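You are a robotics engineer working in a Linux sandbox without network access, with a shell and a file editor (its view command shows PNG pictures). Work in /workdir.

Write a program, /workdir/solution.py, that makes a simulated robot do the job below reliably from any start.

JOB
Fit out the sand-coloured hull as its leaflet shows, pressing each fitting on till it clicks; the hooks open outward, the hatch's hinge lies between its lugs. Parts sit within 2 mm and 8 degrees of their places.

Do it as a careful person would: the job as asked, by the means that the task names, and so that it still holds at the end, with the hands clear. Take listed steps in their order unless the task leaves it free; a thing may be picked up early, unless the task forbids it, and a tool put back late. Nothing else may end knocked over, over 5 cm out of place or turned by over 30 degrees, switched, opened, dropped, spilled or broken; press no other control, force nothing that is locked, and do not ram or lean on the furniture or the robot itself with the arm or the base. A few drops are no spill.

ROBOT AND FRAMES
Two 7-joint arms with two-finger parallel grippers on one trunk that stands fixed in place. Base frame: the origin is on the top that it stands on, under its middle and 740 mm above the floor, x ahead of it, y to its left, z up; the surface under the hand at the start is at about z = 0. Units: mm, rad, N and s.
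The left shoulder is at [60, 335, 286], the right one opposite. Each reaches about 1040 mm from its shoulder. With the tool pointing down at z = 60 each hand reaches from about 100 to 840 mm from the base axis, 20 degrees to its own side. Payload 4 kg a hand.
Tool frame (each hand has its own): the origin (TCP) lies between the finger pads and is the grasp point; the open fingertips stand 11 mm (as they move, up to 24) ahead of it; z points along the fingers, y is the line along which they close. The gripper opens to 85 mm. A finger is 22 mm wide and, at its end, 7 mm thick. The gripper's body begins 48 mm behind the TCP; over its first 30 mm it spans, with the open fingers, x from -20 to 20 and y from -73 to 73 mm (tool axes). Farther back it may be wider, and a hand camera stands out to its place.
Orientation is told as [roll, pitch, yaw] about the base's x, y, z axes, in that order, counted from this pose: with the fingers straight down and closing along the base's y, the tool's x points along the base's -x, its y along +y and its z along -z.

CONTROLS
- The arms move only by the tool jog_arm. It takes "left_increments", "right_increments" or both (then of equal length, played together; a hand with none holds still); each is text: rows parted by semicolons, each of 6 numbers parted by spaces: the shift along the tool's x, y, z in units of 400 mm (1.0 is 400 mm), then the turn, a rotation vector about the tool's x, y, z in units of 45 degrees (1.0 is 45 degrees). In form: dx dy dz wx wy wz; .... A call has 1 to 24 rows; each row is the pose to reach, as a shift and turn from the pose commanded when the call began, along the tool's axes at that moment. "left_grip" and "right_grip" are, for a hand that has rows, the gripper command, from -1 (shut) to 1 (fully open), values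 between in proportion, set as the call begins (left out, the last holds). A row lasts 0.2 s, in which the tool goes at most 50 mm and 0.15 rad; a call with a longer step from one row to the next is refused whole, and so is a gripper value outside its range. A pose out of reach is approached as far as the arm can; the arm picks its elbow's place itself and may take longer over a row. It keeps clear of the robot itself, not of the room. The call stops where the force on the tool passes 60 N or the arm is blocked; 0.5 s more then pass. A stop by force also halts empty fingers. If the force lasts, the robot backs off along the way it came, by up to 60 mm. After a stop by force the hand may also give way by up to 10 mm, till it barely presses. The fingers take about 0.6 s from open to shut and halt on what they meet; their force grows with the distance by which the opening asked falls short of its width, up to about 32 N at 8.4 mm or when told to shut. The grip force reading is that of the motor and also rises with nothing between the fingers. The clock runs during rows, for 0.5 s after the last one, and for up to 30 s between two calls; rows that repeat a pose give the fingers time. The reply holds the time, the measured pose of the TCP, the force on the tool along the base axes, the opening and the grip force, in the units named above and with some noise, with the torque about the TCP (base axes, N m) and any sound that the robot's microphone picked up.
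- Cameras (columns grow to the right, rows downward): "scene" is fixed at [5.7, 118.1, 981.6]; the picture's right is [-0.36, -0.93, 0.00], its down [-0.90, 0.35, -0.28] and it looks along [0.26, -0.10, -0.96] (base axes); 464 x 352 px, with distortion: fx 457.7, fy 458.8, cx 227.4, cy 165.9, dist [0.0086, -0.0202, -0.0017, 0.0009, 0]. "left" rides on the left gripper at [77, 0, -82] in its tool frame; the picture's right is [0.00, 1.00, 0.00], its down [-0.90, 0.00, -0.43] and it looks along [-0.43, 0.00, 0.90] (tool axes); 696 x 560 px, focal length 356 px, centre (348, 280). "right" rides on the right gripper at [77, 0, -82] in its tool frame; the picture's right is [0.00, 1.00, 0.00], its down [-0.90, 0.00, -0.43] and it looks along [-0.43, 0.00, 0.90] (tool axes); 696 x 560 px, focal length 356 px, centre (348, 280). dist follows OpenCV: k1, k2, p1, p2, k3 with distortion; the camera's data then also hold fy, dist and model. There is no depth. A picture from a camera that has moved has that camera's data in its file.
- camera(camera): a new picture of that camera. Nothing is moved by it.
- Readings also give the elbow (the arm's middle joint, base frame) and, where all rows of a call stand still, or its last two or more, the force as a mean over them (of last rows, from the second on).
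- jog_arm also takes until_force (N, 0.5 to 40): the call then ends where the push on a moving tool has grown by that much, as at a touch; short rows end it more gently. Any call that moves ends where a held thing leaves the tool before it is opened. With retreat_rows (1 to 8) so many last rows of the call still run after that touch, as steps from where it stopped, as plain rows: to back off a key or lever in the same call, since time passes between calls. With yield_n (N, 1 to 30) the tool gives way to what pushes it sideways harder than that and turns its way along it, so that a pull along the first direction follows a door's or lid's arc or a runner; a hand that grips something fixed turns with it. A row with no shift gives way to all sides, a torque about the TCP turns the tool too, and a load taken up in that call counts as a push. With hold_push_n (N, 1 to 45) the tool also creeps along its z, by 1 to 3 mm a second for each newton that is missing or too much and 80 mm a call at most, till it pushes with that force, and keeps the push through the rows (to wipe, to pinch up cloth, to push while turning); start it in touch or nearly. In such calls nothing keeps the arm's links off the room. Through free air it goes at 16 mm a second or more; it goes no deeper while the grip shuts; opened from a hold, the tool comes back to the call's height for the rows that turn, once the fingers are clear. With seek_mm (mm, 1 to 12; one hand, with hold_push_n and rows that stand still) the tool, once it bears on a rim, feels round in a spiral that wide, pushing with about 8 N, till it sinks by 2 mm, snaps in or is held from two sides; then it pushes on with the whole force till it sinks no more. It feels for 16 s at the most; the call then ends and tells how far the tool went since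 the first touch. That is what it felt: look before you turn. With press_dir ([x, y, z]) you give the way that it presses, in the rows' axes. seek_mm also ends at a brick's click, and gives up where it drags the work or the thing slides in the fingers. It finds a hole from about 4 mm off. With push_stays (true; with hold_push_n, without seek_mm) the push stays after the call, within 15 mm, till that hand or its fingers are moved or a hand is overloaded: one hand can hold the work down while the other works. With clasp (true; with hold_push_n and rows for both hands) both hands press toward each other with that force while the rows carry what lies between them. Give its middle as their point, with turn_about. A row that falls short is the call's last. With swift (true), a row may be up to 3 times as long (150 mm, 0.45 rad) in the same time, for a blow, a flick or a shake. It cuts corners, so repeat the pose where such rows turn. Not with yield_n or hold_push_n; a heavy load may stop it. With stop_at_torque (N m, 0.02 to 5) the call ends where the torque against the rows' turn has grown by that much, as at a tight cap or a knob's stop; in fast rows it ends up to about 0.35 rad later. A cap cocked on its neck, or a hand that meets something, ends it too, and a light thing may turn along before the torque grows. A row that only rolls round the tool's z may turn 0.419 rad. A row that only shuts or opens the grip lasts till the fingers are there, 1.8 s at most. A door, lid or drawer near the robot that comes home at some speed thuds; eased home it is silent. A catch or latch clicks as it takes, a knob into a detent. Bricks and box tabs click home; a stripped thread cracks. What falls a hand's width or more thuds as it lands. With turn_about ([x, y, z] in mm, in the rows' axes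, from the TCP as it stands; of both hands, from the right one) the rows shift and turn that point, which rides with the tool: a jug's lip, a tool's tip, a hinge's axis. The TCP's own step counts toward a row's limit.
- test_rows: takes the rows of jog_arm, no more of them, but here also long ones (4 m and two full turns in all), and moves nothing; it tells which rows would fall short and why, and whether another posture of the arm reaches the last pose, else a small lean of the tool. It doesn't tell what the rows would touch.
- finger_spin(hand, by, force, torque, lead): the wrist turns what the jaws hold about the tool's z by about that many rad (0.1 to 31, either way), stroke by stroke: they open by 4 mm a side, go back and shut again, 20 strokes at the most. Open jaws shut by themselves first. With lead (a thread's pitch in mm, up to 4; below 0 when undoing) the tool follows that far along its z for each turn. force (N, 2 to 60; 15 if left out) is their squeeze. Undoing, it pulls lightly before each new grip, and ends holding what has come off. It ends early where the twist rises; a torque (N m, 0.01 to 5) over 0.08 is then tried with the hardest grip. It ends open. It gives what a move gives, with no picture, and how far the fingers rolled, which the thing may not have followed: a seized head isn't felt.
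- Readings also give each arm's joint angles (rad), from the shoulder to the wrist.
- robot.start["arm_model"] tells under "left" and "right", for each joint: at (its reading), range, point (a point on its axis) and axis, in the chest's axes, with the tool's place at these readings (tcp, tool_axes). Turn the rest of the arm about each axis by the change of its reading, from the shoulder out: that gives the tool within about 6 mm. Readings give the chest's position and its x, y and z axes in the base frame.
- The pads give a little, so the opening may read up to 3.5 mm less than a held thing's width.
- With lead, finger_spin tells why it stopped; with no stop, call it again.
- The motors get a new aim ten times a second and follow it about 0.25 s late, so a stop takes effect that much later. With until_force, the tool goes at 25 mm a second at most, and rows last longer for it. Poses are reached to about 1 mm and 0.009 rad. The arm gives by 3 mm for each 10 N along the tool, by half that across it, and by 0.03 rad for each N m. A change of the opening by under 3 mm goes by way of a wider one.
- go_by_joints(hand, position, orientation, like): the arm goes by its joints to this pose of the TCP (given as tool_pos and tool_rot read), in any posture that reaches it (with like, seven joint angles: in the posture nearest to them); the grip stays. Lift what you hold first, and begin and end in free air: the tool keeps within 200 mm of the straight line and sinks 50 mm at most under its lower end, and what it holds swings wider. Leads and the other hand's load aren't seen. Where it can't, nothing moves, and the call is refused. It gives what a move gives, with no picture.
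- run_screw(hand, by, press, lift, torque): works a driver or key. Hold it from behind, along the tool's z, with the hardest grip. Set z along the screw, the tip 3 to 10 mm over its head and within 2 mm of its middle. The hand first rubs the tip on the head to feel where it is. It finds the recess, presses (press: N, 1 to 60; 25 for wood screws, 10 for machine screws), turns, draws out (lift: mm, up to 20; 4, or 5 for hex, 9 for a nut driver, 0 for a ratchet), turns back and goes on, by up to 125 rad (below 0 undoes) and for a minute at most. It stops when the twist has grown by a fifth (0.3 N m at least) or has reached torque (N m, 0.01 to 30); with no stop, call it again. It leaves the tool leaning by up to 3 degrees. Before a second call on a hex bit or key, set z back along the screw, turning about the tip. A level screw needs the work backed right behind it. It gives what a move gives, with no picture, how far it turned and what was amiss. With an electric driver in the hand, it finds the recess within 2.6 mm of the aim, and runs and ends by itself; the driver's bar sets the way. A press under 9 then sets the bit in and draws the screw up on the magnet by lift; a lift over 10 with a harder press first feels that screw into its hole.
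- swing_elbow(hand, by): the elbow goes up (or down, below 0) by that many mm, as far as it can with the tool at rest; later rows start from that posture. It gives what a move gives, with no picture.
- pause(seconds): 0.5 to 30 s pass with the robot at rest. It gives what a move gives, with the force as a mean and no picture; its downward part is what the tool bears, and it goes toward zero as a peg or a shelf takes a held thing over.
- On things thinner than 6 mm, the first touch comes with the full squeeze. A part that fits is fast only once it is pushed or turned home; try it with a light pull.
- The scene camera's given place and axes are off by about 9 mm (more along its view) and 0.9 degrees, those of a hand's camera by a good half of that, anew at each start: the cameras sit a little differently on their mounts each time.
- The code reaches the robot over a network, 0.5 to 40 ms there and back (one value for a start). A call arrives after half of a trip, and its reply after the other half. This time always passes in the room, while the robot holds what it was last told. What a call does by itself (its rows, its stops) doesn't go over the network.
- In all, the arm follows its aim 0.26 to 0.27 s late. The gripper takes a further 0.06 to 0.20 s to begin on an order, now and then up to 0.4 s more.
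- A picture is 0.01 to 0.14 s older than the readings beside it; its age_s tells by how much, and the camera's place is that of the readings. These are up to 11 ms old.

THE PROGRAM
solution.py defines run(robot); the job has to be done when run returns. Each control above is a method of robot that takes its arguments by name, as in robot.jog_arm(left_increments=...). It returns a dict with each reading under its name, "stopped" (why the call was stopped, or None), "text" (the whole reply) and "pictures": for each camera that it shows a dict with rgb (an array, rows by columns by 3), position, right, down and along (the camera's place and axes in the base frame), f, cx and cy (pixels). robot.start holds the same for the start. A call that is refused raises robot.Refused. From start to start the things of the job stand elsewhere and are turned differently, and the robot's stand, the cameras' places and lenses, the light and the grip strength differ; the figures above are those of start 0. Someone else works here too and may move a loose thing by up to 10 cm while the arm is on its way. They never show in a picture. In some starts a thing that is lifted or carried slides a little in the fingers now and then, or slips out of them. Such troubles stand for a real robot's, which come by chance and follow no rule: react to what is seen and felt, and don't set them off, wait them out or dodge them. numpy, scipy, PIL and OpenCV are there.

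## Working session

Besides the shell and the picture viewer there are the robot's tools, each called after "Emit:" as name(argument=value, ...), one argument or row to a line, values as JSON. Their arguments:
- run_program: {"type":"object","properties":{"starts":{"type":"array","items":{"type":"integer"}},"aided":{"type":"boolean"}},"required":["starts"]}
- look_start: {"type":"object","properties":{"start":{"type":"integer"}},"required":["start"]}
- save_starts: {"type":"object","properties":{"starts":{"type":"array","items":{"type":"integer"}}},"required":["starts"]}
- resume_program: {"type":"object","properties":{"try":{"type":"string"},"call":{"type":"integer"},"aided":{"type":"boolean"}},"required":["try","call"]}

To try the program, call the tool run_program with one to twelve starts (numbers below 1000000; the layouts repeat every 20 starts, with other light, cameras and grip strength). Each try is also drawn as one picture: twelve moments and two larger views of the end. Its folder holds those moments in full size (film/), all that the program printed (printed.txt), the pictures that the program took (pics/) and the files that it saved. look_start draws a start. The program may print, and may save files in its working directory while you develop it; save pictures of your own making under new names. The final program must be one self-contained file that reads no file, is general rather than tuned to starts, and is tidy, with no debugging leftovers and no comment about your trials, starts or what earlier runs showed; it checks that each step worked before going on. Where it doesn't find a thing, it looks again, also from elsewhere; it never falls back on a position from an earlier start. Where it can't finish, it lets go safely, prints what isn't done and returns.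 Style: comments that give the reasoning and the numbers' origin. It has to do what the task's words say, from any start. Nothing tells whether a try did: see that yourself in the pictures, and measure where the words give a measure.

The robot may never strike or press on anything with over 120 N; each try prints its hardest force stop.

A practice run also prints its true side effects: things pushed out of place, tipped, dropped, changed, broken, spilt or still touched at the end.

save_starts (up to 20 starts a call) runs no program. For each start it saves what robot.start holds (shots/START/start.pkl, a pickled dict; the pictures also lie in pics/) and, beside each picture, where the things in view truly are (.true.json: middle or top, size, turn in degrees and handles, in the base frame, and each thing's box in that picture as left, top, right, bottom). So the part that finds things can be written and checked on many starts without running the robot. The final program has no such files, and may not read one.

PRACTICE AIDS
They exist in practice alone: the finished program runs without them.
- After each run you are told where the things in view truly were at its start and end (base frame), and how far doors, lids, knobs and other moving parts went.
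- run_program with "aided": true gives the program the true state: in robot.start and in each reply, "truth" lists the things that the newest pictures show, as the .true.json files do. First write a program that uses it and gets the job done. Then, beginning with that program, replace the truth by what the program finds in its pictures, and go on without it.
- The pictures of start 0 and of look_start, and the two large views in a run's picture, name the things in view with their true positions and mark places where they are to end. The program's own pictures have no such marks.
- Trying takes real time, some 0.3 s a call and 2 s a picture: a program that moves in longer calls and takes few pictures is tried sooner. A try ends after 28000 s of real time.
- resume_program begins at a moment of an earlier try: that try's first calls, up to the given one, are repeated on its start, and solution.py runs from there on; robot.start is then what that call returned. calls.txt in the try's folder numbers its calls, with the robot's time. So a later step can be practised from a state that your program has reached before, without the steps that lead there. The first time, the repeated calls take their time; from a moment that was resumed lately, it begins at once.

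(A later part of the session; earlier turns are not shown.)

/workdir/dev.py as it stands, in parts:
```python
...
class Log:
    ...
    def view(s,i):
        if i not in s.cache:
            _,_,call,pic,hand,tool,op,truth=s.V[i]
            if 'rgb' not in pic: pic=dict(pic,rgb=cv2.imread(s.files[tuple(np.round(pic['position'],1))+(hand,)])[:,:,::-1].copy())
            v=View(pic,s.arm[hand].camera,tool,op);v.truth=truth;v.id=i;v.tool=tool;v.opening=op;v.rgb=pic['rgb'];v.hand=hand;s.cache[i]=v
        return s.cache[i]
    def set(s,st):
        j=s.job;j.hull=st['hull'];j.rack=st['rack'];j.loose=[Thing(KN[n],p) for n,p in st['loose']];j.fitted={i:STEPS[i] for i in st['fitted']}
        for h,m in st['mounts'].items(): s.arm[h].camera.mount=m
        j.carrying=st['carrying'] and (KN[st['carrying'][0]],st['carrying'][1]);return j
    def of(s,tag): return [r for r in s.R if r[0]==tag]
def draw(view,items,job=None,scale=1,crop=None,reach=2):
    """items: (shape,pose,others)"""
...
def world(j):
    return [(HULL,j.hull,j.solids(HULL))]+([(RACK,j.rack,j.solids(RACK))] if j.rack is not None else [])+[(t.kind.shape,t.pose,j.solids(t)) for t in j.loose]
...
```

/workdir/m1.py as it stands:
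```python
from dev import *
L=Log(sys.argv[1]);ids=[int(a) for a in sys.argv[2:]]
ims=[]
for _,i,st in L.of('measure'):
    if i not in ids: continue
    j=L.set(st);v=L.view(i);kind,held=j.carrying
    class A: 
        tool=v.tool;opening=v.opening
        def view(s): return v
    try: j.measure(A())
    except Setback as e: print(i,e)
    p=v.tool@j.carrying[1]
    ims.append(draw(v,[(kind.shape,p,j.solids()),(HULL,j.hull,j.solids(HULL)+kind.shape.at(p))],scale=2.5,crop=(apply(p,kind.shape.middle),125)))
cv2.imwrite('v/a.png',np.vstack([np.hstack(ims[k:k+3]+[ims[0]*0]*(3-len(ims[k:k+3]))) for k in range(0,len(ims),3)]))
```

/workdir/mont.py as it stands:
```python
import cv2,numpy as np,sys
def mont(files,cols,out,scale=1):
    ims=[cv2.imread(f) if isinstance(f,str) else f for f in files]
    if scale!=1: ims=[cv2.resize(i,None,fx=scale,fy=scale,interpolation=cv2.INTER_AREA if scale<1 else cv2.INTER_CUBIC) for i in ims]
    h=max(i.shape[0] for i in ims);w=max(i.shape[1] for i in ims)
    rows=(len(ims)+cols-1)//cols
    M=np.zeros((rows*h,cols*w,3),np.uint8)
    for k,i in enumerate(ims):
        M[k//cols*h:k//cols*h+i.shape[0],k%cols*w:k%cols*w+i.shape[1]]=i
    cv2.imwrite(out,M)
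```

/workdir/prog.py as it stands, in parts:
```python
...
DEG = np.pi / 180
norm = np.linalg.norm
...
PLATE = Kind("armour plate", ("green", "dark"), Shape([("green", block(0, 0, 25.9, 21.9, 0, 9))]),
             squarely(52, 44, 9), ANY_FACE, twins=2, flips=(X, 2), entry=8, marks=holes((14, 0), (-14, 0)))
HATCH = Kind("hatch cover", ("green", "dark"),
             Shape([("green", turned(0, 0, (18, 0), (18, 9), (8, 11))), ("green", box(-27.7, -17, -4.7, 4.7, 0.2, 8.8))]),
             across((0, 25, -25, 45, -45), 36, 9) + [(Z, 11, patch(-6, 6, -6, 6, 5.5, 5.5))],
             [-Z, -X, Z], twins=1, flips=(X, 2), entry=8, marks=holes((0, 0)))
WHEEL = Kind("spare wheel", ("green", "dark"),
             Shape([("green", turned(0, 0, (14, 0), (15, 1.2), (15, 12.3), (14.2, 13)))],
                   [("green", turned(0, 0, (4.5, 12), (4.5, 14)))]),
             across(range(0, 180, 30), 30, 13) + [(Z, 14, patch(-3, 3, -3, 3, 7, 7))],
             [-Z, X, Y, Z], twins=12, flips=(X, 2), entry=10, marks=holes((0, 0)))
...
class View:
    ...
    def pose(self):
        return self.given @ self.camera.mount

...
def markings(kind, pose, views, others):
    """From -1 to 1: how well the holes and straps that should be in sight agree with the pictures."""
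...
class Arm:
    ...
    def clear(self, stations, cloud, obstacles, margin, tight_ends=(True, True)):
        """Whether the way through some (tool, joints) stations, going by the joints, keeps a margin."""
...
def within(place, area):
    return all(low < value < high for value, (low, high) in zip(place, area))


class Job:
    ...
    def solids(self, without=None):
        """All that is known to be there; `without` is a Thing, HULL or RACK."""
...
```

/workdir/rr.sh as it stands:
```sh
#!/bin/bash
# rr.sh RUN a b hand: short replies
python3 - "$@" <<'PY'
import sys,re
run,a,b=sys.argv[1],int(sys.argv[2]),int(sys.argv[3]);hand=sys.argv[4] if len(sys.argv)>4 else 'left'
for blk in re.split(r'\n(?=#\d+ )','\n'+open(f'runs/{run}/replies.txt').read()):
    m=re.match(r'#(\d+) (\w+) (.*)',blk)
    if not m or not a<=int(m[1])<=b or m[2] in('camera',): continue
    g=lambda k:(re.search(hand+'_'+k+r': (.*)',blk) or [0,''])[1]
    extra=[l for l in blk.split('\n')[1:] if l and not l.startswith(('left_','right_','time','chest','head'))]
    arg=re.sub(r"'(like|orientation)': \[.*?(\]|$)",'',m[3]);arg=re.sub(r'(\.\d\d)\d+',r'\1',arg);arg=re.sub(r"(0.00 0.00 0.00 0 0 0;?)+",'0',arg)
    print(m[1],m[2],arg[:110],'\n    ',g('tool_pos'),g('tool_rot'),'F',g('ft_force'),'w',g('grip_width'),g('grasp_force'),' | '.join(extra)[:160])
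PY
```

```bash
cd /workdir; python3 m1.py 021_start3 171 177 182 187; cp v/a.png v/b.png; cat > q2.py <<'E'
from dev import *
# q2.py RUN studyfirstid x y z [extra view ids]: crops round a place with the state after that study
L=Log(sys.argv[1]);ims=[];P=np.array(sys.argv[3:6],float)
for first in sys.argv[2].split(','):
  for _,vs,st in L.of('studied'):
    if vs[0]==int(first):
        j=L.set(st)
        for i in vs[:3]+[int(a) for a in sys.argv[6:]]:
            v=L.view(i);im=draw(v,world(j),scale=3,crop=(P,75));ims.append(im)
            t=[t for t in v.truth or [] if norm(np.array(t['centre'])-P)<40];print(i,[(x['name'],x['centre'],x.get('tilt')) for x in t])
n=4 if len(sys.argv)>6 else 3
cv2.imwrite('v/a.png',np.vstack([np.hstack(ims[k:k+n]+[ims[0]*0]*(n-len(ims[k:k+n]))) for k in range(0,len(ims),n)]))
E
python3 q2.py 021_start3 68,78 402 -90 47 77
```

```text
177 it lies askew in the fingers
182 it lies askew in the fingers
187 it lies askew in the fingers
68 [('large spare wheel', [402.0, -90.0, 47.0], 90)]
69 [('large spare wheel', [402.0, -90.0, 47.0], 90)]
70 [('large spare wheel', [402.0, -90.0, 47.0], 90)]
77 [('large spare wheel', [402.0, -90.0, 47.0], 90)]
78 [('large spare wheel', [402.0, -90.0, 47.0], 90)]
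79 [('large spare wheel', [402.0, -90.0, 47.0], 90)]
80 [('large spare wheel', [402.0, -90.0, 47.0], 90)]
77 [('large spare wheel', [402.0, -90.0, 47.0], 90)]
```

View /workdir/v/a.png

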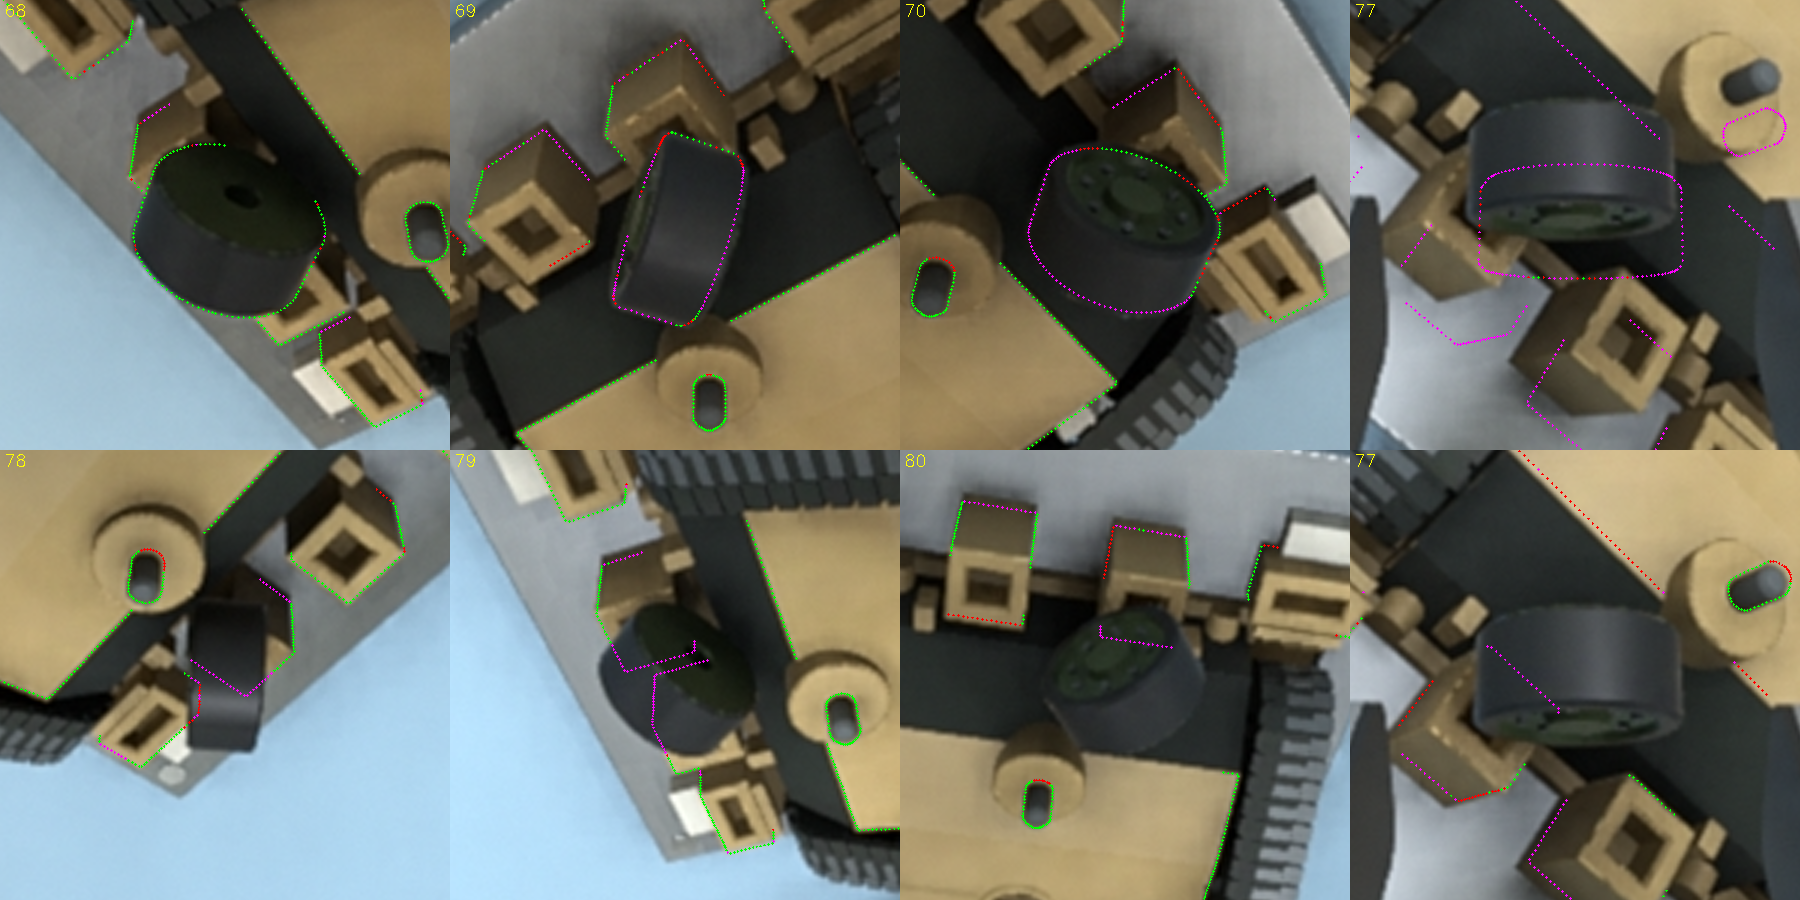

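View /workdir/v/b.png

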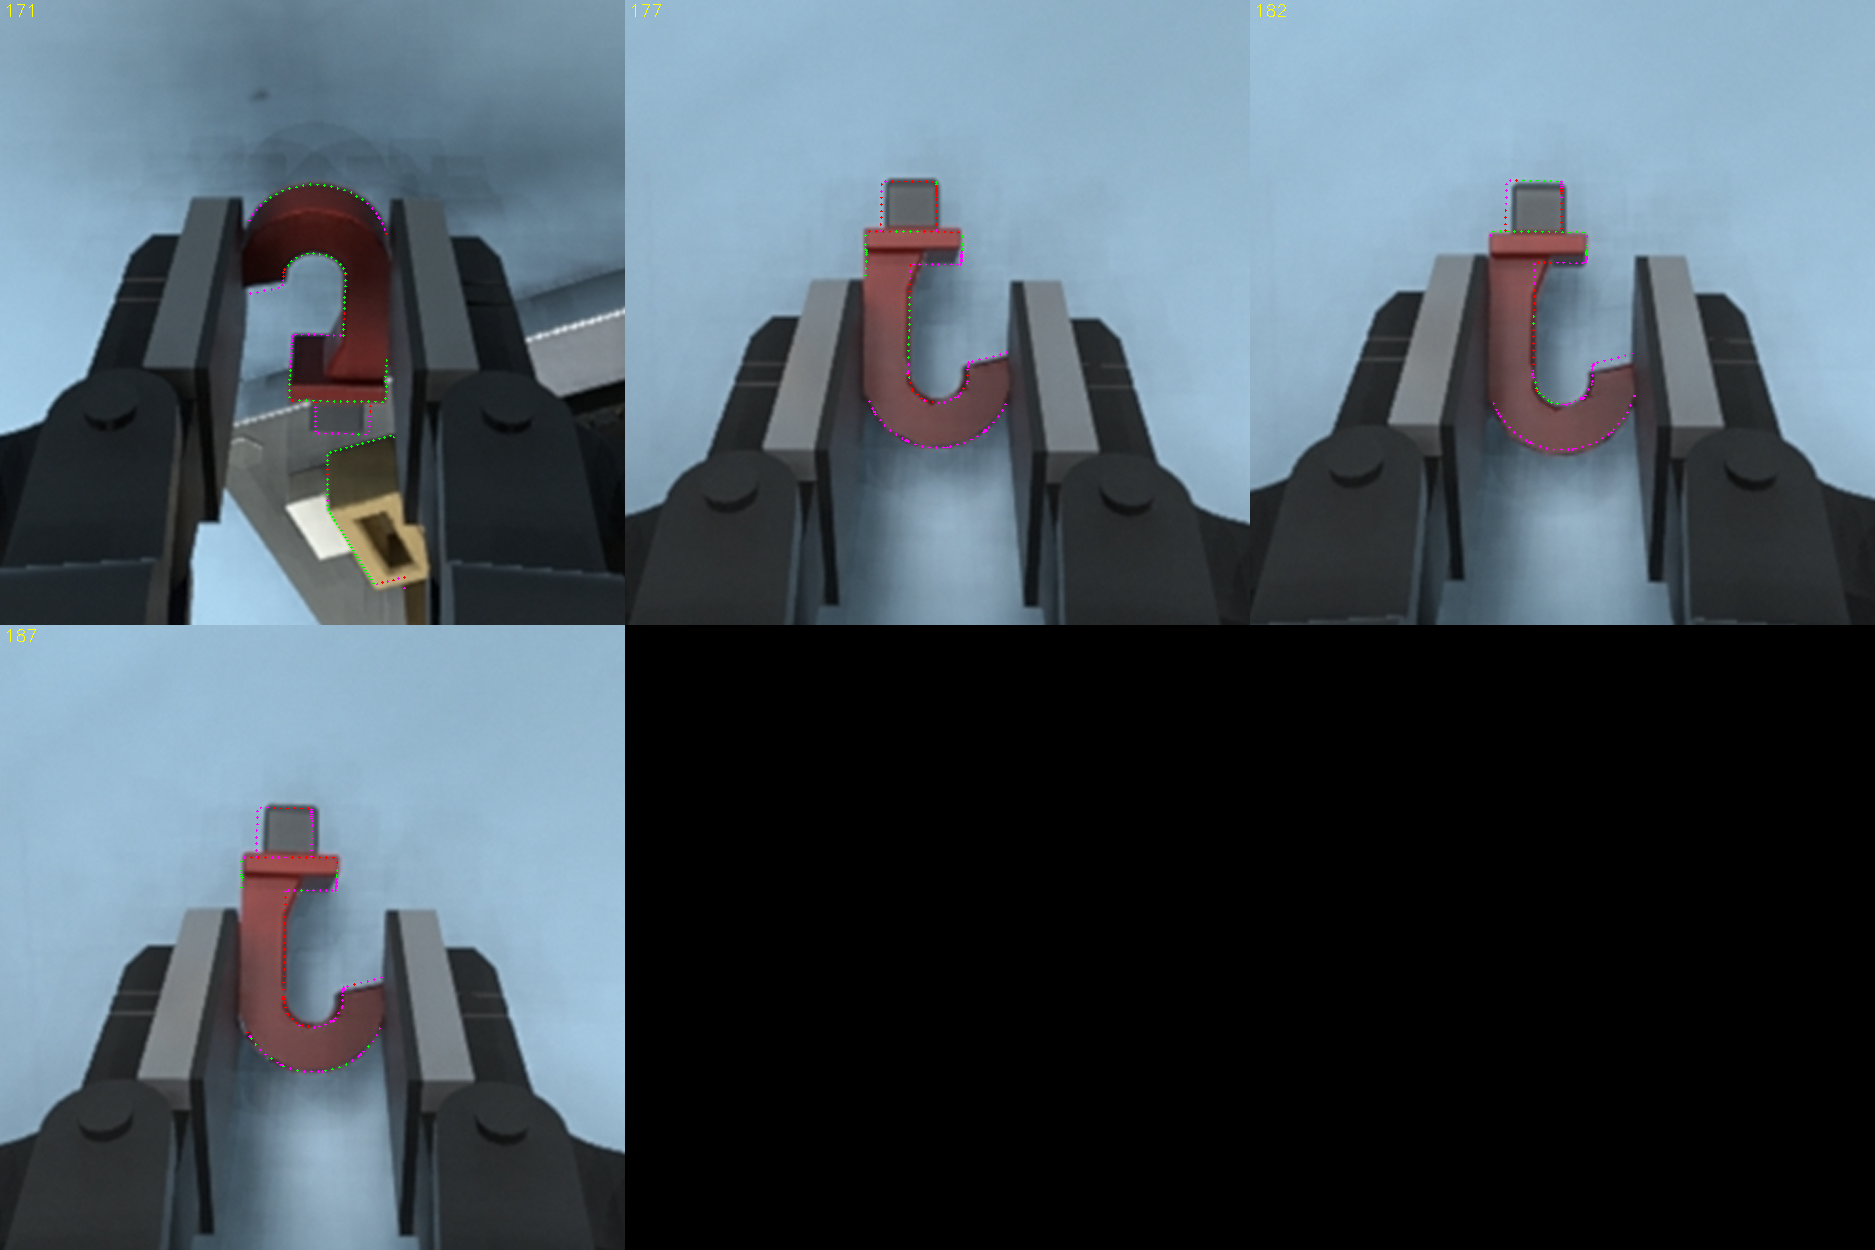

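```bash
cd /workdir; f(){ awk -v a=$2 -v b=$3 '{n=substr($1,2)+0; if(n>=a&&n<=b)print}' runs/$1/trace.txt | grep -v "stopped in row\|SEARCH\|study \[" | cut -c1-190; }; f 021_start12 280 640 | grep -v "+ mud\|+ tow\|+ stow" | head -75
```

```text
[290]     + spare wheel [150.2 -15.    7.2] err [0.2 0.  0.2] yaw -6/-10 tilt 180/180
[290] plan 1.9s right DOWN [150. -15.  14.] z[ 0.  0. -1.] x[-0. -1. -0.] w 30 tip [ 1.5  2.6 10. ] tilt 0/0 cam [ 0.9  0.5 -0. ] spare 14 8 cost 0.00 0.07 q3 0.0 0.0
[294]    pickview 69 m 0.90 a 0.99
[300]    measure 70 w 29.8 m 0.89 a 0.99 [ 1.14  0.2  -0.14 -0.1  -3.58  0.05] err [ 0.1 -0.2  0.6] yaw -5/-10 tilt 176/180 hull [0. 0.]
[305]    measure 71 w 29.8 m 0.85 a 0.99 [ 0.57  0.07 -0.55 -0.04 -0.69  0.01] err [-0.  -0.6  0.9] yaw -90/-94 tilt 179/177 hull [0. 0.]
[309]    -> False
[309] == attempt spare wheel [   0.   -124.62   52.  ] setbacks 1 t 707.9
[321]     + spare wheel [150.3 -15.    7.3] err [0.3 0.  0.3] yaw -2/-95 tilt 180/180
[321] plan 1.3s right DOWN [150. -15.  14.] z[ 0.  0. -1.] x[-0. -1. -0.] w 30 tip [ 0.  0. 10.] tilt 0/0 cam [ 0.9  0.5 -0. ] spare 14 8 cost 0.00 0.07 q3 0.0 0.0
[325]    pickview 75 m 0.91 a 0.99
[332]    measure 76 w 30.1 m 0.86 a 0.99 [ 0.97  0.16 -0.47 -0.06 -3.39  0.  ] err [ 0.  -0.2  0.6] yaw -3/-95 tilt 177/180 hull [0. 0.]
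[337]    measure 77 w 30.1 m 0.86 a 0.99 [ 0.49  0.07 -0.48 -0.02 -0.49  0.01] err [0.5 0.1 0.7] yaw -90/178 tilt 179/177 hull [0. 0.]
[341]    -> False
[341] == attempt spare wheel [   0.   -124.62   52.  ] setbacks 1 t 773.2
[353]     + spare wheel [149.5 -14.8   7.2] err [0.5 0.2 0.2] yaw 14/178 tilt 180/180
[353] plan 1.4s right DOWN [150. -15.  14.] z[ 0.  0. -1.] x[-0. -1. -0.] w 30 tip [ 0.  -0.  11.5] tilt 0/0 cam [-0.5  0.9 -0. ] spare 14 8 cost 0.10 0.12 q3 0.0 0.0
[357]    pickview 81 m 0.88 a 0.99
[363]    measure 82 w 30.1 m 0.88 a 0.98 [ 0.84  0.21 -0.46 -0.1  -3.46 -0.01] err [-0.6  0.7  0.9] yaw 14/178 tilt 177/180 hull [0. 0.]
[368]    measure 83 w 30.1 m 0.79 a 0.99 [ 0.33  0.04 -0.3  -0.01 -0.42  0.01] err [0.6 0.1 1.1] yaw -90/74 tilt 180/177 hull [0. 0.]
[372]    -> False
[372] == attempt spare wheel [   0.   -124.62   52.  ] setbacks 1 t 838.8
[384]     + spare wheel [149.9 -14.6   7.3] err [-0.1  0.4  0.3] yaw -151/74 tilt 180/180
[384] plan 2.9s left DOWN [150. -22.  15.] z[0. 1. 0.] x[1. 0. 0.] w 30 tip [0.  5.5 3.3] tilt 50/40 cam [-0.   0.8  0.6] spare 14 8 cost 0.40 0.27 q3 0.0 -0.7
[391]    pickview 87 m 0.87 a 0.93
[397]    measure 88 w 30.3 m 0.66 a 0.95 [ 0.75  0.08  0.96 -0.06  4.02  0.12] err [ 0.2 -0.5 -1.3] yaw -151/74 tilt 176/180 hull [0. 0.]
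[402]    measure 89 w 30.3 m 0.69 a 0.98 [-1.45  0.06  2.64 -0.03 -0.62  0.05] err [ 0.5  1.2 -2.1] yaw -0/-176 tilt 91/94 hull [0. 0.]
[406]    -> False
[406] == attempt spare wheel [   0.   -124.62   52.  ] setbacks 1 t 906.3
[416]     + spare wheel [151.4 -17.7  15.8] err [ 0.4 -0.7  0.8] yaw 177/180 tilt 88/90
[416] plan 1.3s left seat w 30 tip [-4.8  2.8  5.8] tilt 38/50 cam [ 0.  -0.6  0.8] spare 14 8 cost 0.16 0.22 q3 -0.35 0.0
[420]    pickview 93 m 0.92 a 0.95
[426]    measure 94 w 29.8 m 0.87 a 0.97 [-0.19  0.27 -0.28  0.04 -2.86 -0.01] err [-0.6 -0.7  0.3] yaw -178/-180 tilt 91/90 hull [0. 0.]
[434]    measure 95 w 29.8 m 0.70 a 0.94 [ -2.72   0.15   4.08   0.07 -13.02  -0.02] err [-0.5 -2.3 -3.6] yaw 121/-140 tilt 13/179 hull [-0.18  0.87]
[438]    push 6 {} foot [   0.62 -124.46   56.75] F [-0.4  1.6  5.4]
[439]    push 14 {} foot [   0.84 -124.37   56.45] F [-0.5  3.5 13.6]
[441] XX attempt Setback it lies askew in the fingers
[446] == attempt spare wheel [   0.   -124.62   52.  ] setbacks 2 t 967.7
[457] plan 2.0s right seat w 30 tip [0.  0.  1.5] tilt 0/0 cam [-0. -1.  0.] spare 14 8 cost 0.00 0.11 q3 0.0 0.0
[462] XX attempt Setback it is no longer where it was
[462] == attempt spare wheel [   0.   -124.62   52.  ] setbacks 3 t 1008.2
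[472]     + spare wheel [418.  -52.8  65.8] err [-0.   0.2  0.8] yaw -86/-153 tilt 135/133
[481] plan 1.5s right DOWN [ 285. -120.   14.] z[-0.  0. -1.] x[ 1. -0. -0.] w 30 tip [-0.8  0.   8.7] tilt 27/20 cam [-0.9  0.   0.3] spare 14 8 cost 0.06 0.19 q3 0.0 0.0
[485]    pickview 107 m 0.81 a 0.90
[491]    measure 108 w 29.9 m 0.38 a 0.91 [-0.19  0.24  0.06 -0.22 -0.94 -0.07] err [0.6 0.2 0.9] yaw -85/-153 tilt 134/133 hull [ 0.25 -0.02]
[498]    measure 109 w 29.9 m 0.79 a 0.99 [ -1.01  -0.21   2.75   0.52 -12.66   0.42] err [ 2.5 -0.4 -1.8] yaw -0/-51 tilt 167/178 hull [0. 0.]
[502]    -> False
[502] == attempt spare wheel [   0.   -124.62   52.  ] setbacks 3 t 1090.8
[513]     + spare wheel [ 282.5 -120.2    7.3] err [-0.5 -0.2  0.3] yaw -2/-51 tilt 180/180
[513] plan 2.0s left DOWN [150. -22.  15.] z[0. 1. 0.] x[ 0.  0. -1.] w 30 tip [ 4.8  0.  -1.2] tilt 50/40 cam [-0.  -0.8 -0.6] spare 7 8 cost 0.40 0.14 q3 -0.7 -0.35
[518]    pickview 113 m 0.92 a 0.94
[524]    measure 114 w 29.6 m 0.86 a 0.91 [-0.05  0.21  0.57 -0.1  -0.31 -0.12] err [-0.2  0.1  0.1] yaw -2/-51 tilt 180/180 hull [-1.56 -0.93]
[529]    measure 115 w 29.6 m 0.88 a 0.95 [ 0.06 -0.01  0.13  0.05 -1.    0.07] err [0.2 0.3 0.9] yaw 86/-180 tilt 89/90 hull [0. 0.]
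[533]    -> False
[533] GAVE UP 2 spare wheel: it is no longer where it was
[533] == attempt stowage box [  0.   157.57  30.  ] setbacks 0 t 1158.8
[544] plan 2.6s left seat w 40 tip [-1.1  0.  17.1] tilt 10/10 cam [-0.  -1.  -0.2] spare 14 8 cost 0.00 0.07 q3 0.0 0.0
[548]    pickview 119 m 0.88 a 0.96
[554]    measure 120 w 39.9 m 0.85 a 0.98 [-1.87  0.4   0.76 -0.25 -5.2   0.12] err [ 0.1  0.8 -0.6] yaw 90/-90 tilt 5/0 hull [0.1  0.05]
[559]    FORCED drop at [-49. 157.  57.]
[560] XX attempt Dropped forced
[560] == attempt stowage box [  0.   157.57  30.  ] setbacks 1 t 1214.5
[579] plan 5.7s left seat w 40 tip [ 3.9  0.  15.6] tilt 50/40 cam [-0.  -0.8 -0.6] spare 14 8 cost 0.25 0.64 q3 0.0 0.0
[585]    pickview 127 m 0.89 a 0.94
[591]    measure 128 w 39.9 m 0.83 a 0.96 [-0.29  0.46  0.61 -0.46  1.35  0.1 ] err [-0.6 -1.  -0.3] yaw -144/-53 tilt 91/90 hull [-0.21 -0.21]
[592] !! refused go_by_joints it found no way there; nothing moved {'hand': 'left', 'position': [460.5662374687005, 279.65904517233844, 184.3116423170242], 'like': [0.47358280292358673, 0.64
[592] XX attempt Blocked it found no way there; nothing moved
[604]    measure 129 w 39.9 m 0.85 a 0.96 [-0.23 -0.02  0.17  0.16 -0.42  0.14] err [-0.2  0.3  0.2] yaw -120/60 tilt 0/1 hull [-0.42 -0.23]
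[608] == attempt stowage box [  0.   157.57  30.  ] setbacks 2 t 1304.2
[618] plan 0.4s right seat w 40 tip [-0.7  0.  15.2] tilt 10/10 cam [0.  1.  0.2] spare 14 8 cost 0.00 0.07 q3 0.0 0.0
[627]    pickview 133 m 0.86 a 0.98
[633]    measure 134 w 40.3 m 0.84 a 0.99 [-0.97  0.12  0.75 -0.05 -1.78  0.03] err [-0.2 -0.7 -1.1] yaw 60/60 tilt 2/0 hull [0. 0.]
```

```bash
cd /workdir; python3 q2.py 021_start12 90 151 -17 15 93; f(){ awk -v a=$2 -v b=$3 '{n=substr($1,2)+0; if(n>=a&&n<=b)print}' runs/$1/trace.txt | grep -v "stopped in row\|SEARCH\|study \[" | cut -c1-190; }; grep -n "XX\|GAVE\|FORCED" runs/021_start13/trace.txt | cut -c1-110 | cut -d: -f2- | uniq -f1 -c; grep -n "XX\|GAVE\|FORCED" runs/021_start16/trace.txt | cut -c1-110 | cut -d: -f2-| uniq -f1 -c
```

```text
90 [('large spare wheel', [151.0, -17.0, 15.0], 90)]
91 [('large spare wheel', [151.0, -17.0, 15.0], 90)]
92 [('large spare wheel', [151.0, -17.0, 15.0], 90)]
93 [('large spare wheel', [151.0, -17.0, 15.0], 90)]
      1 [69] XX attempt Dropped it slipped out of the fingers
      1 [160]    FORCED drop at [-73.  15.  74.]
      1 [161] XX attempt Dropped forced
      1 [256]    FORCED drop at [ -25. -109.   75.]
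      1 [257] XX attempt Dropped forced
      2 [345] XX attempt Setback it is not to be found
      1 [462] XX attempt Setback it is no longer where it was
      6 [505] XX attempt Blocked the fingers cannot get at it
      1 [550] GAVE UP 2 spare wheel: the fingers cannot get at it
      1 [574] XX attempt Dropped it slipped out of the fingers
      1 [656]    FORCED drop at [  16. -211.   49.]
      1 [657] XX attempt Dropped forced
      1 [739]    FORCED drop at [-100. -159.   46.]
      1 [740] XX attempt Dropped forced
      1 [838]    FORCED drop at [  51. -223.   54.]
      1 [839] XX attempt Dropped forced
      1 [911] XX attempt Blocked no free way there
      1 [936] XX attempt Setback it is no longer where it was
      1 [1030] XX attempt Dropped it slipped out of the fingers
      1 [1101]    FORCED drop at [ 51. 168.  44.]
      1 [1102] XX attempt Dropped forced
     18 [1121] XX attempt Blocked the fingers cannot get at it
      1 [1312] GAVE UP 9 mud flap: the fingers cannot get at it
      1 [66]    FORCED drop at [-27. -24.  74.]
      1 [67] XX attempt Dropped forced
      1 [141]    FORCED drop at [-65.  56.  75.]
      1 [142] XX attempt Dropped forced
      1 [262] XX attempt Setback it is not to be found
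      1 [302]    FORCED drop at [  4. -67. 111.]
      1 [303] XX attempt Dropped forced
      1 [395] XX attempt Setback it is not to be found
      1 [426] XX attempt Setback it is no longer where it was
      1 [530]    FORCED drop at [-66. 157. 123.]
      1 [531] XX attempt Dropped forced
      1 [655]    FORCED drop at [  16. -181.   50.]
      1 [656] XX attempt Dropped forced
      1 [733]    FORCED drop at [ -29. -160.   51.]
      1 [734] XX attempt Dropped forced
      1 [841]    FORCED drop at [  39. -221.   50.]
      1 [842] XX attempt Dropped forced
      1 [922]    FORCED drop at [ -96. -162.   51.]
      1 [923] XX attempt Dropped forced
      1 [953] XX attempt Dropped it slipped out of the fingers
      1 [1034]    FORCED drop at [ 29. 205. 141.]
      1 [1035] XX attempt Dropped forced
      1 [1158] XX attempt Dropped it slipped out of the fingers
      1 [1225] XX attempt Blocked it found no way there; nothing moved
      1 [1263]    FORCED drop at [-106.  153.  107.]
      1 [1264] XX attempt Dropped forced
      1 [1312] XX attempt Dropped it slipped out of the fingers
      1 [1403] XX attempt Setback it lies askew in the fingers
      1 [1449] XX attempt Dropped it slipped out of the fingers
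      2 [1536] XX attempt Setback it is not to be found
      1 [1608] GAVE UP 9 mud flap: it is not to be found
```

View /workdir/v/a.png

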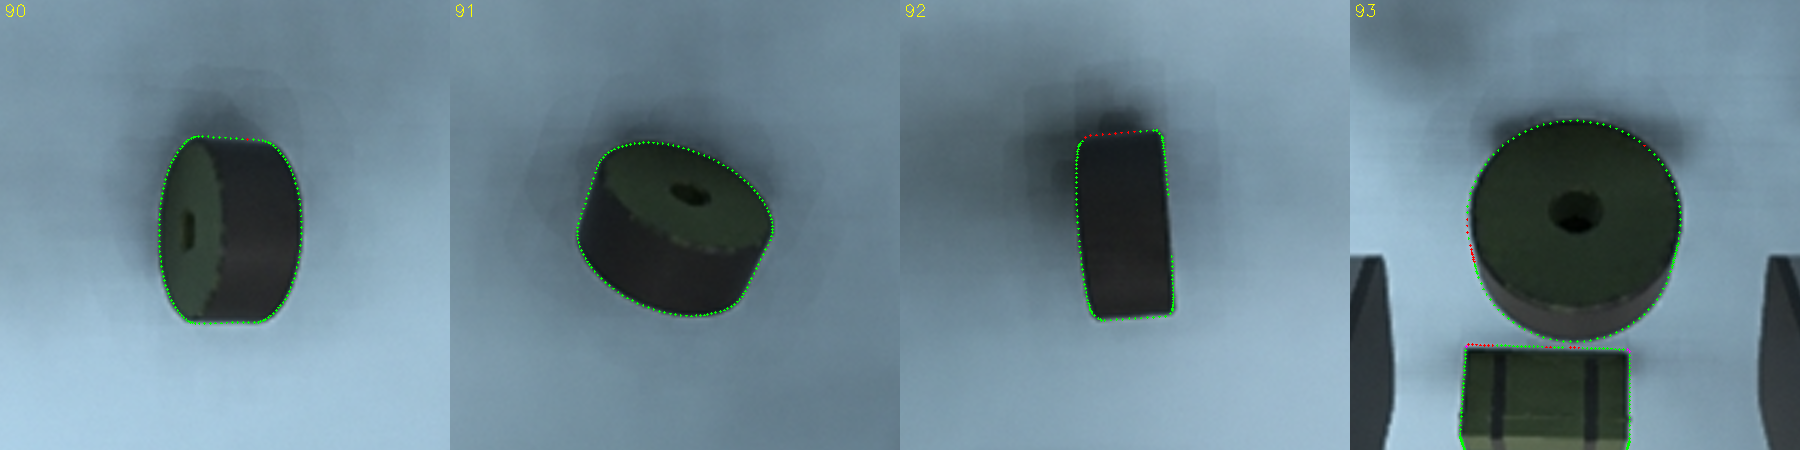

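```bash
cd /workdir; cat > q3.py <<'E'
from dev import *
import prog
rows=[]
for run in sorted(glob.glob('runs/02*/views.pkl')+glob.glob('runs/018*/views.pkl')):
    run=run.split('/')[1];L=Log(run)
    for (_,vs,area,s0),(_,_,st) in zip(L.of('study'),L.of('studied')):
        if len(vs)>3: continue
        j=L.set(st)
        for t in j.loose:
            if t.kind in (WHEEL,HATCH,PLATE) and t.pose[2,2]<0.9 and within(t.middle,area):
                V=[L.view(i) for i in vs];k=t.kind;keep=k.marks;out=[]
                for z in (1.5,0.5):
                    k.marks=[((m[0][0],m[0][1],z),*m[1:]) for m in keep]
                    out+=[markings(k,t.pose@f,V,j.solids(t)) for f in k.flips]
                k.marks=keep
                tr=[x for v in V for x in v.truth or [] if k.name in x['name']]
                print(run[2:],vs[0],k.name[:5],'tilt %.0f/%s'%(np.arccos(t.pose[2,2].clip(-1,1))/DEG,tr and tr[0]['tilt']),np.round(out,2))
        L.cache.clear()
E
python3 q3.py; f(){ awk -v a=$2 -v b=$3 '{n=substr($1,2)+0; if(n>=a&&n<=b)print}' runs/$1/trace.txt | grep -v "stopped in row" | cut -c1-190; }; f 021_start16 1385 1470
```

```text
8_start11 36 armou tilt 91/0 [-0.16 -0.48  0.03 -0.48]
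8_start11 39 armou tilt 91/0 [-0.    0.    0.35  0.  ]
8_start11 46 armou tilt 90/90 [-0.47 -0.54 -0.44  0.54]
8_start11 52 armou tilt 90/90 [ 0.   -0.48  0.   -0.53]
8_start18 32 armou tilt 38/0 [ 0.   -0.87  0.   -0.87]
8_start18 77 armou tilt 87/0 [-0.62 -0.59 -0.62 -0.59]
8_start18 80 armou tilt 87/0 [-0.52 -0.45 -0.44 -0.45]
8_start18 84 armou tilt 49/0 [0. 0. 0. 0.]
8_start18 87 armou tilt 107/0 [0. 0. 0. 0.]
8_start18 91 armou tilt 107/0 [0. 0. 0. 0.]
8_start18 106 armou tilt 58/0 [0. 0. 0. 0.]
8_start18 106 armou tilt 45/0 [0. 0. 0. 0.]
8_start18 109 armou tilt 58/0 [ 0.   -0.27  0.   -0.18]
8_start18 109 armou tilt 45/0 [0. 0. 0. 0.]
8_start18 112 armou tilt 58/0 [0. 0. 0. 0.]
8_start18 112 armou tilt 45/0 [0. 0. 0. 0.]
8_start18 116 armou tilt 45/0 [0. 0. 0. 0.]
8_start18 119 armou tilt 45/0 [0. 0. 0. 0.]
8_start18 122 armou tilt 45/0 [0. 0. 0. 0.]
1_start12 57 spare tilt 180/180 [0.78 0.   0.78 0.  ]
1_start12 60 spare tilt 180/180 [0.78 0.   0.78 0.  ]
1_start12 66 spare tilt 180/180 [0.79 0.   0.79 0.  ]
1_start12 72 spare tilt 180/180 [0.79 0.   0.79 0.  ]
1_start12 78 spare tilt 180/180 [0.79 0.   0.79 0.  ]
1_start12 84 spare tilt 180/180 [0.79 0.   0.79 0.  ]
1_start12 90 spare tilt 88/90 [0.  0.5 0.  0.5]
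1_start12 101 spare tilt 135/133 [0.43 0.   0.66 0.  ]
1_start12 104 spare tilt 135/133 [0.45 0.   0.58 0.  ]
1_start12 110 spare tilt 180/180 [0.79 0.   0.79 0.  ]
1_start13 128 spare tilt 76/14 [0. 0. 0. 0.]
1_start13 143 spare tilt 85/14 [ 0.   -0.45  0.   -0.45]
1_start13 146 spare tilt 85/14 [ 0.   -0.46  0.   -0.45]
1_start13 149 spare tilt 85/14 [ 0.   -0.43  0.   -0.43]
1_start13 152 spare tilt 85/14 [ 0.   -0.49  0.   -0.49]
1_start13 155 spare tilt 85/14 [ 0.   -0.45  0.   -0.45]
1_start13 158 spare tilt 85/14 [ 0.   -0.46  0.   -0.45]
1_start13 166 spare tilt 85/14 [ 0.   -0.53  0.   -0.52]
1_start13 181 spare tilt 85/13 [ 0.   -0.67  0.   -0.67]
1_start13 197 spare tilt 85/13 [ 0.   -0.54  0.   -0.54]
1_start13 215 spare tilt 85/13 [ 0.   -0.69  0.   -0.69]
1_start13 252 spare tilt 85/13 [ 0.   -0.55  0.   -0.55]
1_start15 51 spare tilt 180/180 [0.77 0.   0.77 0.  ]
1_start15 54 spare tilt 180/180 [0.78 0.   0.78 0.  ]
1_start15 60 spare tilt 91/90 [ 0.39 -0.4   0.41 -0.39]
1_start16 112 spare tilt 77/0 [-0.04 -0.59 -0.03 -0.59]
1_start16 125 spare tilt 59/0 [ 0.    0.    0.   -0.65]
1_start2 51 spare tilt 180/180 [0.79 0.   0.79 0.  ]
1_start2 54 spare tilt 180/180 [0.79 0.   0.79 0.  ]
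1_start2 66 spare tilt 90/90 [0.4 0.  0.4 0. ]
1_start3 21 armou tilt 165/165 [0.88 0.   0.88 0.  ]
1_start3 24 armou tilt 165/165 [0.88 0.   0.88 0.  ]
1_start3 30 armou tilt 180/180 [0.88 0.   0.88 0.  ]
1_start3 36 armou tilt 90/90 [ 0.06 -0.57  0.57 -0.57]
1_start3 65 spare tilt 93/90 [-0.09 -0.35  0.19 -0.35]
1_start3 68 spare tilt 93/90 [-0.43 -0.36  0.42 -0.35]
1_start3 115 spare tilt 94/90 [-0.31 -0.28 -0.3  -0.27]
[1387]    measure 301 w 21.7 m 0.86 a 0.98 [-0.86  0.12  0.27 -0.13 -1.88  0.08] err [-0.2  0.1  0.2] yaw 120/120 tilt 2/0 hull [-0.25 -0.79]
[1396]    measure 302 w 21.7 m 0.65 a 0.84 [-0.06  0.01  0.08  0.01 -0.02 -0.01] err [ 0.3 -0.3 -0.3] yaw 90/90 tilt 0/2 hull [0.86 0.58]
[1400]    push 6 {} foot [-52.05 153.65  18.71] F [-0.8 -0.3  5.8]
[1401]    push 14 {} foot [-51.67 153.53  17.91] F [-2.8  1.3 14.7]
[1403] XX attempt Setback it lies askew in the fingers
[1412]    measure 304 w 21.7 m 0.86 a 0.98 [ 0.03  0.01  0.05 -0.01  0.23  0.04] err [ 0.4 -0.  -0.4] yaw 180/179 tilt 0/2 hull [0. 0.]
[1416] == attempt mud flap [-52.  152.6  16. ] setbacks 5 t 2809.0
[1428] study [305, 306, 307] 0.7s hull [314.86  64.97  -1.11] -0.12 rack [153.5 131.7] n 1
[1428]     + mud flap [150.3 -59.4  18.4] err [ 0.3 -0.4 -0.6] yaw -1/179 tilt 0/0
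[1428] plan 0.2s right seat w 22.0 tip [ 0.  0. 12.] tilt 0/0 cam [-0. -1.  0.] spare 14 4 cost 0.00 0.21 q3 0.0 0.0
[1435]    pickview 308 m 0.92 a 0.92
[1443]    measure 309 w 21.7 m 0.85 a 0.98 [-0.54  0.13  0.63 -0.18 -1.34  0.05] err [-0.2  0.3 -1.2] yaw -1/179 tilt 2/0 hull [0. 0.]
[1449]    >> go_by_joints heard: snap
[1449] XX attempt Dropped it slipped out of the fingers
[1450] == attempt mud flap [-52.  152.6  16. ] setbacks 6 t 2866.9
[1450]    SEARCH mud flap [263.64 217.49  41.53]
[1460] study [310, 311, 312] 0.8s hull [315.12  64.81  -1.11] -0.14 rack [153.9 131.9] n 0
```

```bash
cd /workdir; ./rr.sh 021_start16 1446 1450 right; python3 q2.py 021_start16 310 263 218 35; cp v/a.png v/b.png; python3 q2.py 021_start13 143,252 390 38 53; python3 - <<'E'
import cv2,numpy as np
cv2.imwrite('/workdir/v/a.png',np.vstack([cv2.imread('/workdir/v/b.png'),cv2.imread('/workdir/v/a.png')]))
E
```

```text
1446 go_by_joints {'hand': 'right', 'position': [177.19, 107.09, 61.7], ,  
     [176.8, 106.8, 61.3] [0.007, 0.007, 2.377] F [-0.1, -0.3, -0.1] w 21.7 27.5 
1447 go_by_joints {'hand': 'right', 'position': [186.25, 162.65, 61.7], ,  
     [186.1, 163.0, 62.0] [0.012, 0.014, 2.129] F [-0.2, -0.4, -0.2] w 21.7 27.3 
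1448 go_by_joints {'hand': 'right', 'position': [195.32, 218.21, 77.7], ,  
     [194.8, 217.9, 77.9] [0.005, 0.019, 1.873] F [1.2, 0.2, -0.8] w 21.7 27.7 
1449 go_by_joints {'hand': 'right', 'position': [263.31, 218.07, 77.7], , } 
     [263.7, 217.9, 78.0] [-0.002, 0.026, 1.569] F [0.8, -0.1, 4.1] w 17.0 4.3 heard: snap
1450 jog_arm {'right_increments': '0.00 -0.00 -0.05 0 0 0;0.00 -0.00 -0.11 0 0 0', 'until_force': 8} 
     [263.4, 217.1, 85.1] [-0.002, 0.026, 1.571] F [0.1, -0.7, 1.2] w 13.6 0.1 right joints allow a turn about the tool's z of: [0.873, -6.283] | stopped in row 1 (right hand): the held thing left the tool; the commanded pose is now the me
310 [('large mud flap', [263.0, 218.0, 35.0], 0)]
311 [('large mud flap', [263.0, 218.0, 35.0], 0)]
312 [('large mud flap', [263.0, 218.0, 35.0], 0)]
143 [('large spare wheel', [391.0, 39.0, 53.0], 14)]
144 [('large spare wheel', [391.0, 39.0, 53.0], 14)]
145 [('large spare wheel', [391.0, 39.0, 53.0], 14)]
252 [('large tow hook', [400.0, 1.0, 43.0], 0), ('large spare wheel', [391.0, 38.0, 53.0], 13)]
253 [('large tow hook', [400.0, 1.0, 43.0], 0), ('large spare wheel', [391.0, 38.0, 53.0], 13)]
254 [('large tow hook', [400.0, 1.0, 43.0], 0), ('large spare wheel', [391.0, 38.0, 53.0], 13)]
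```

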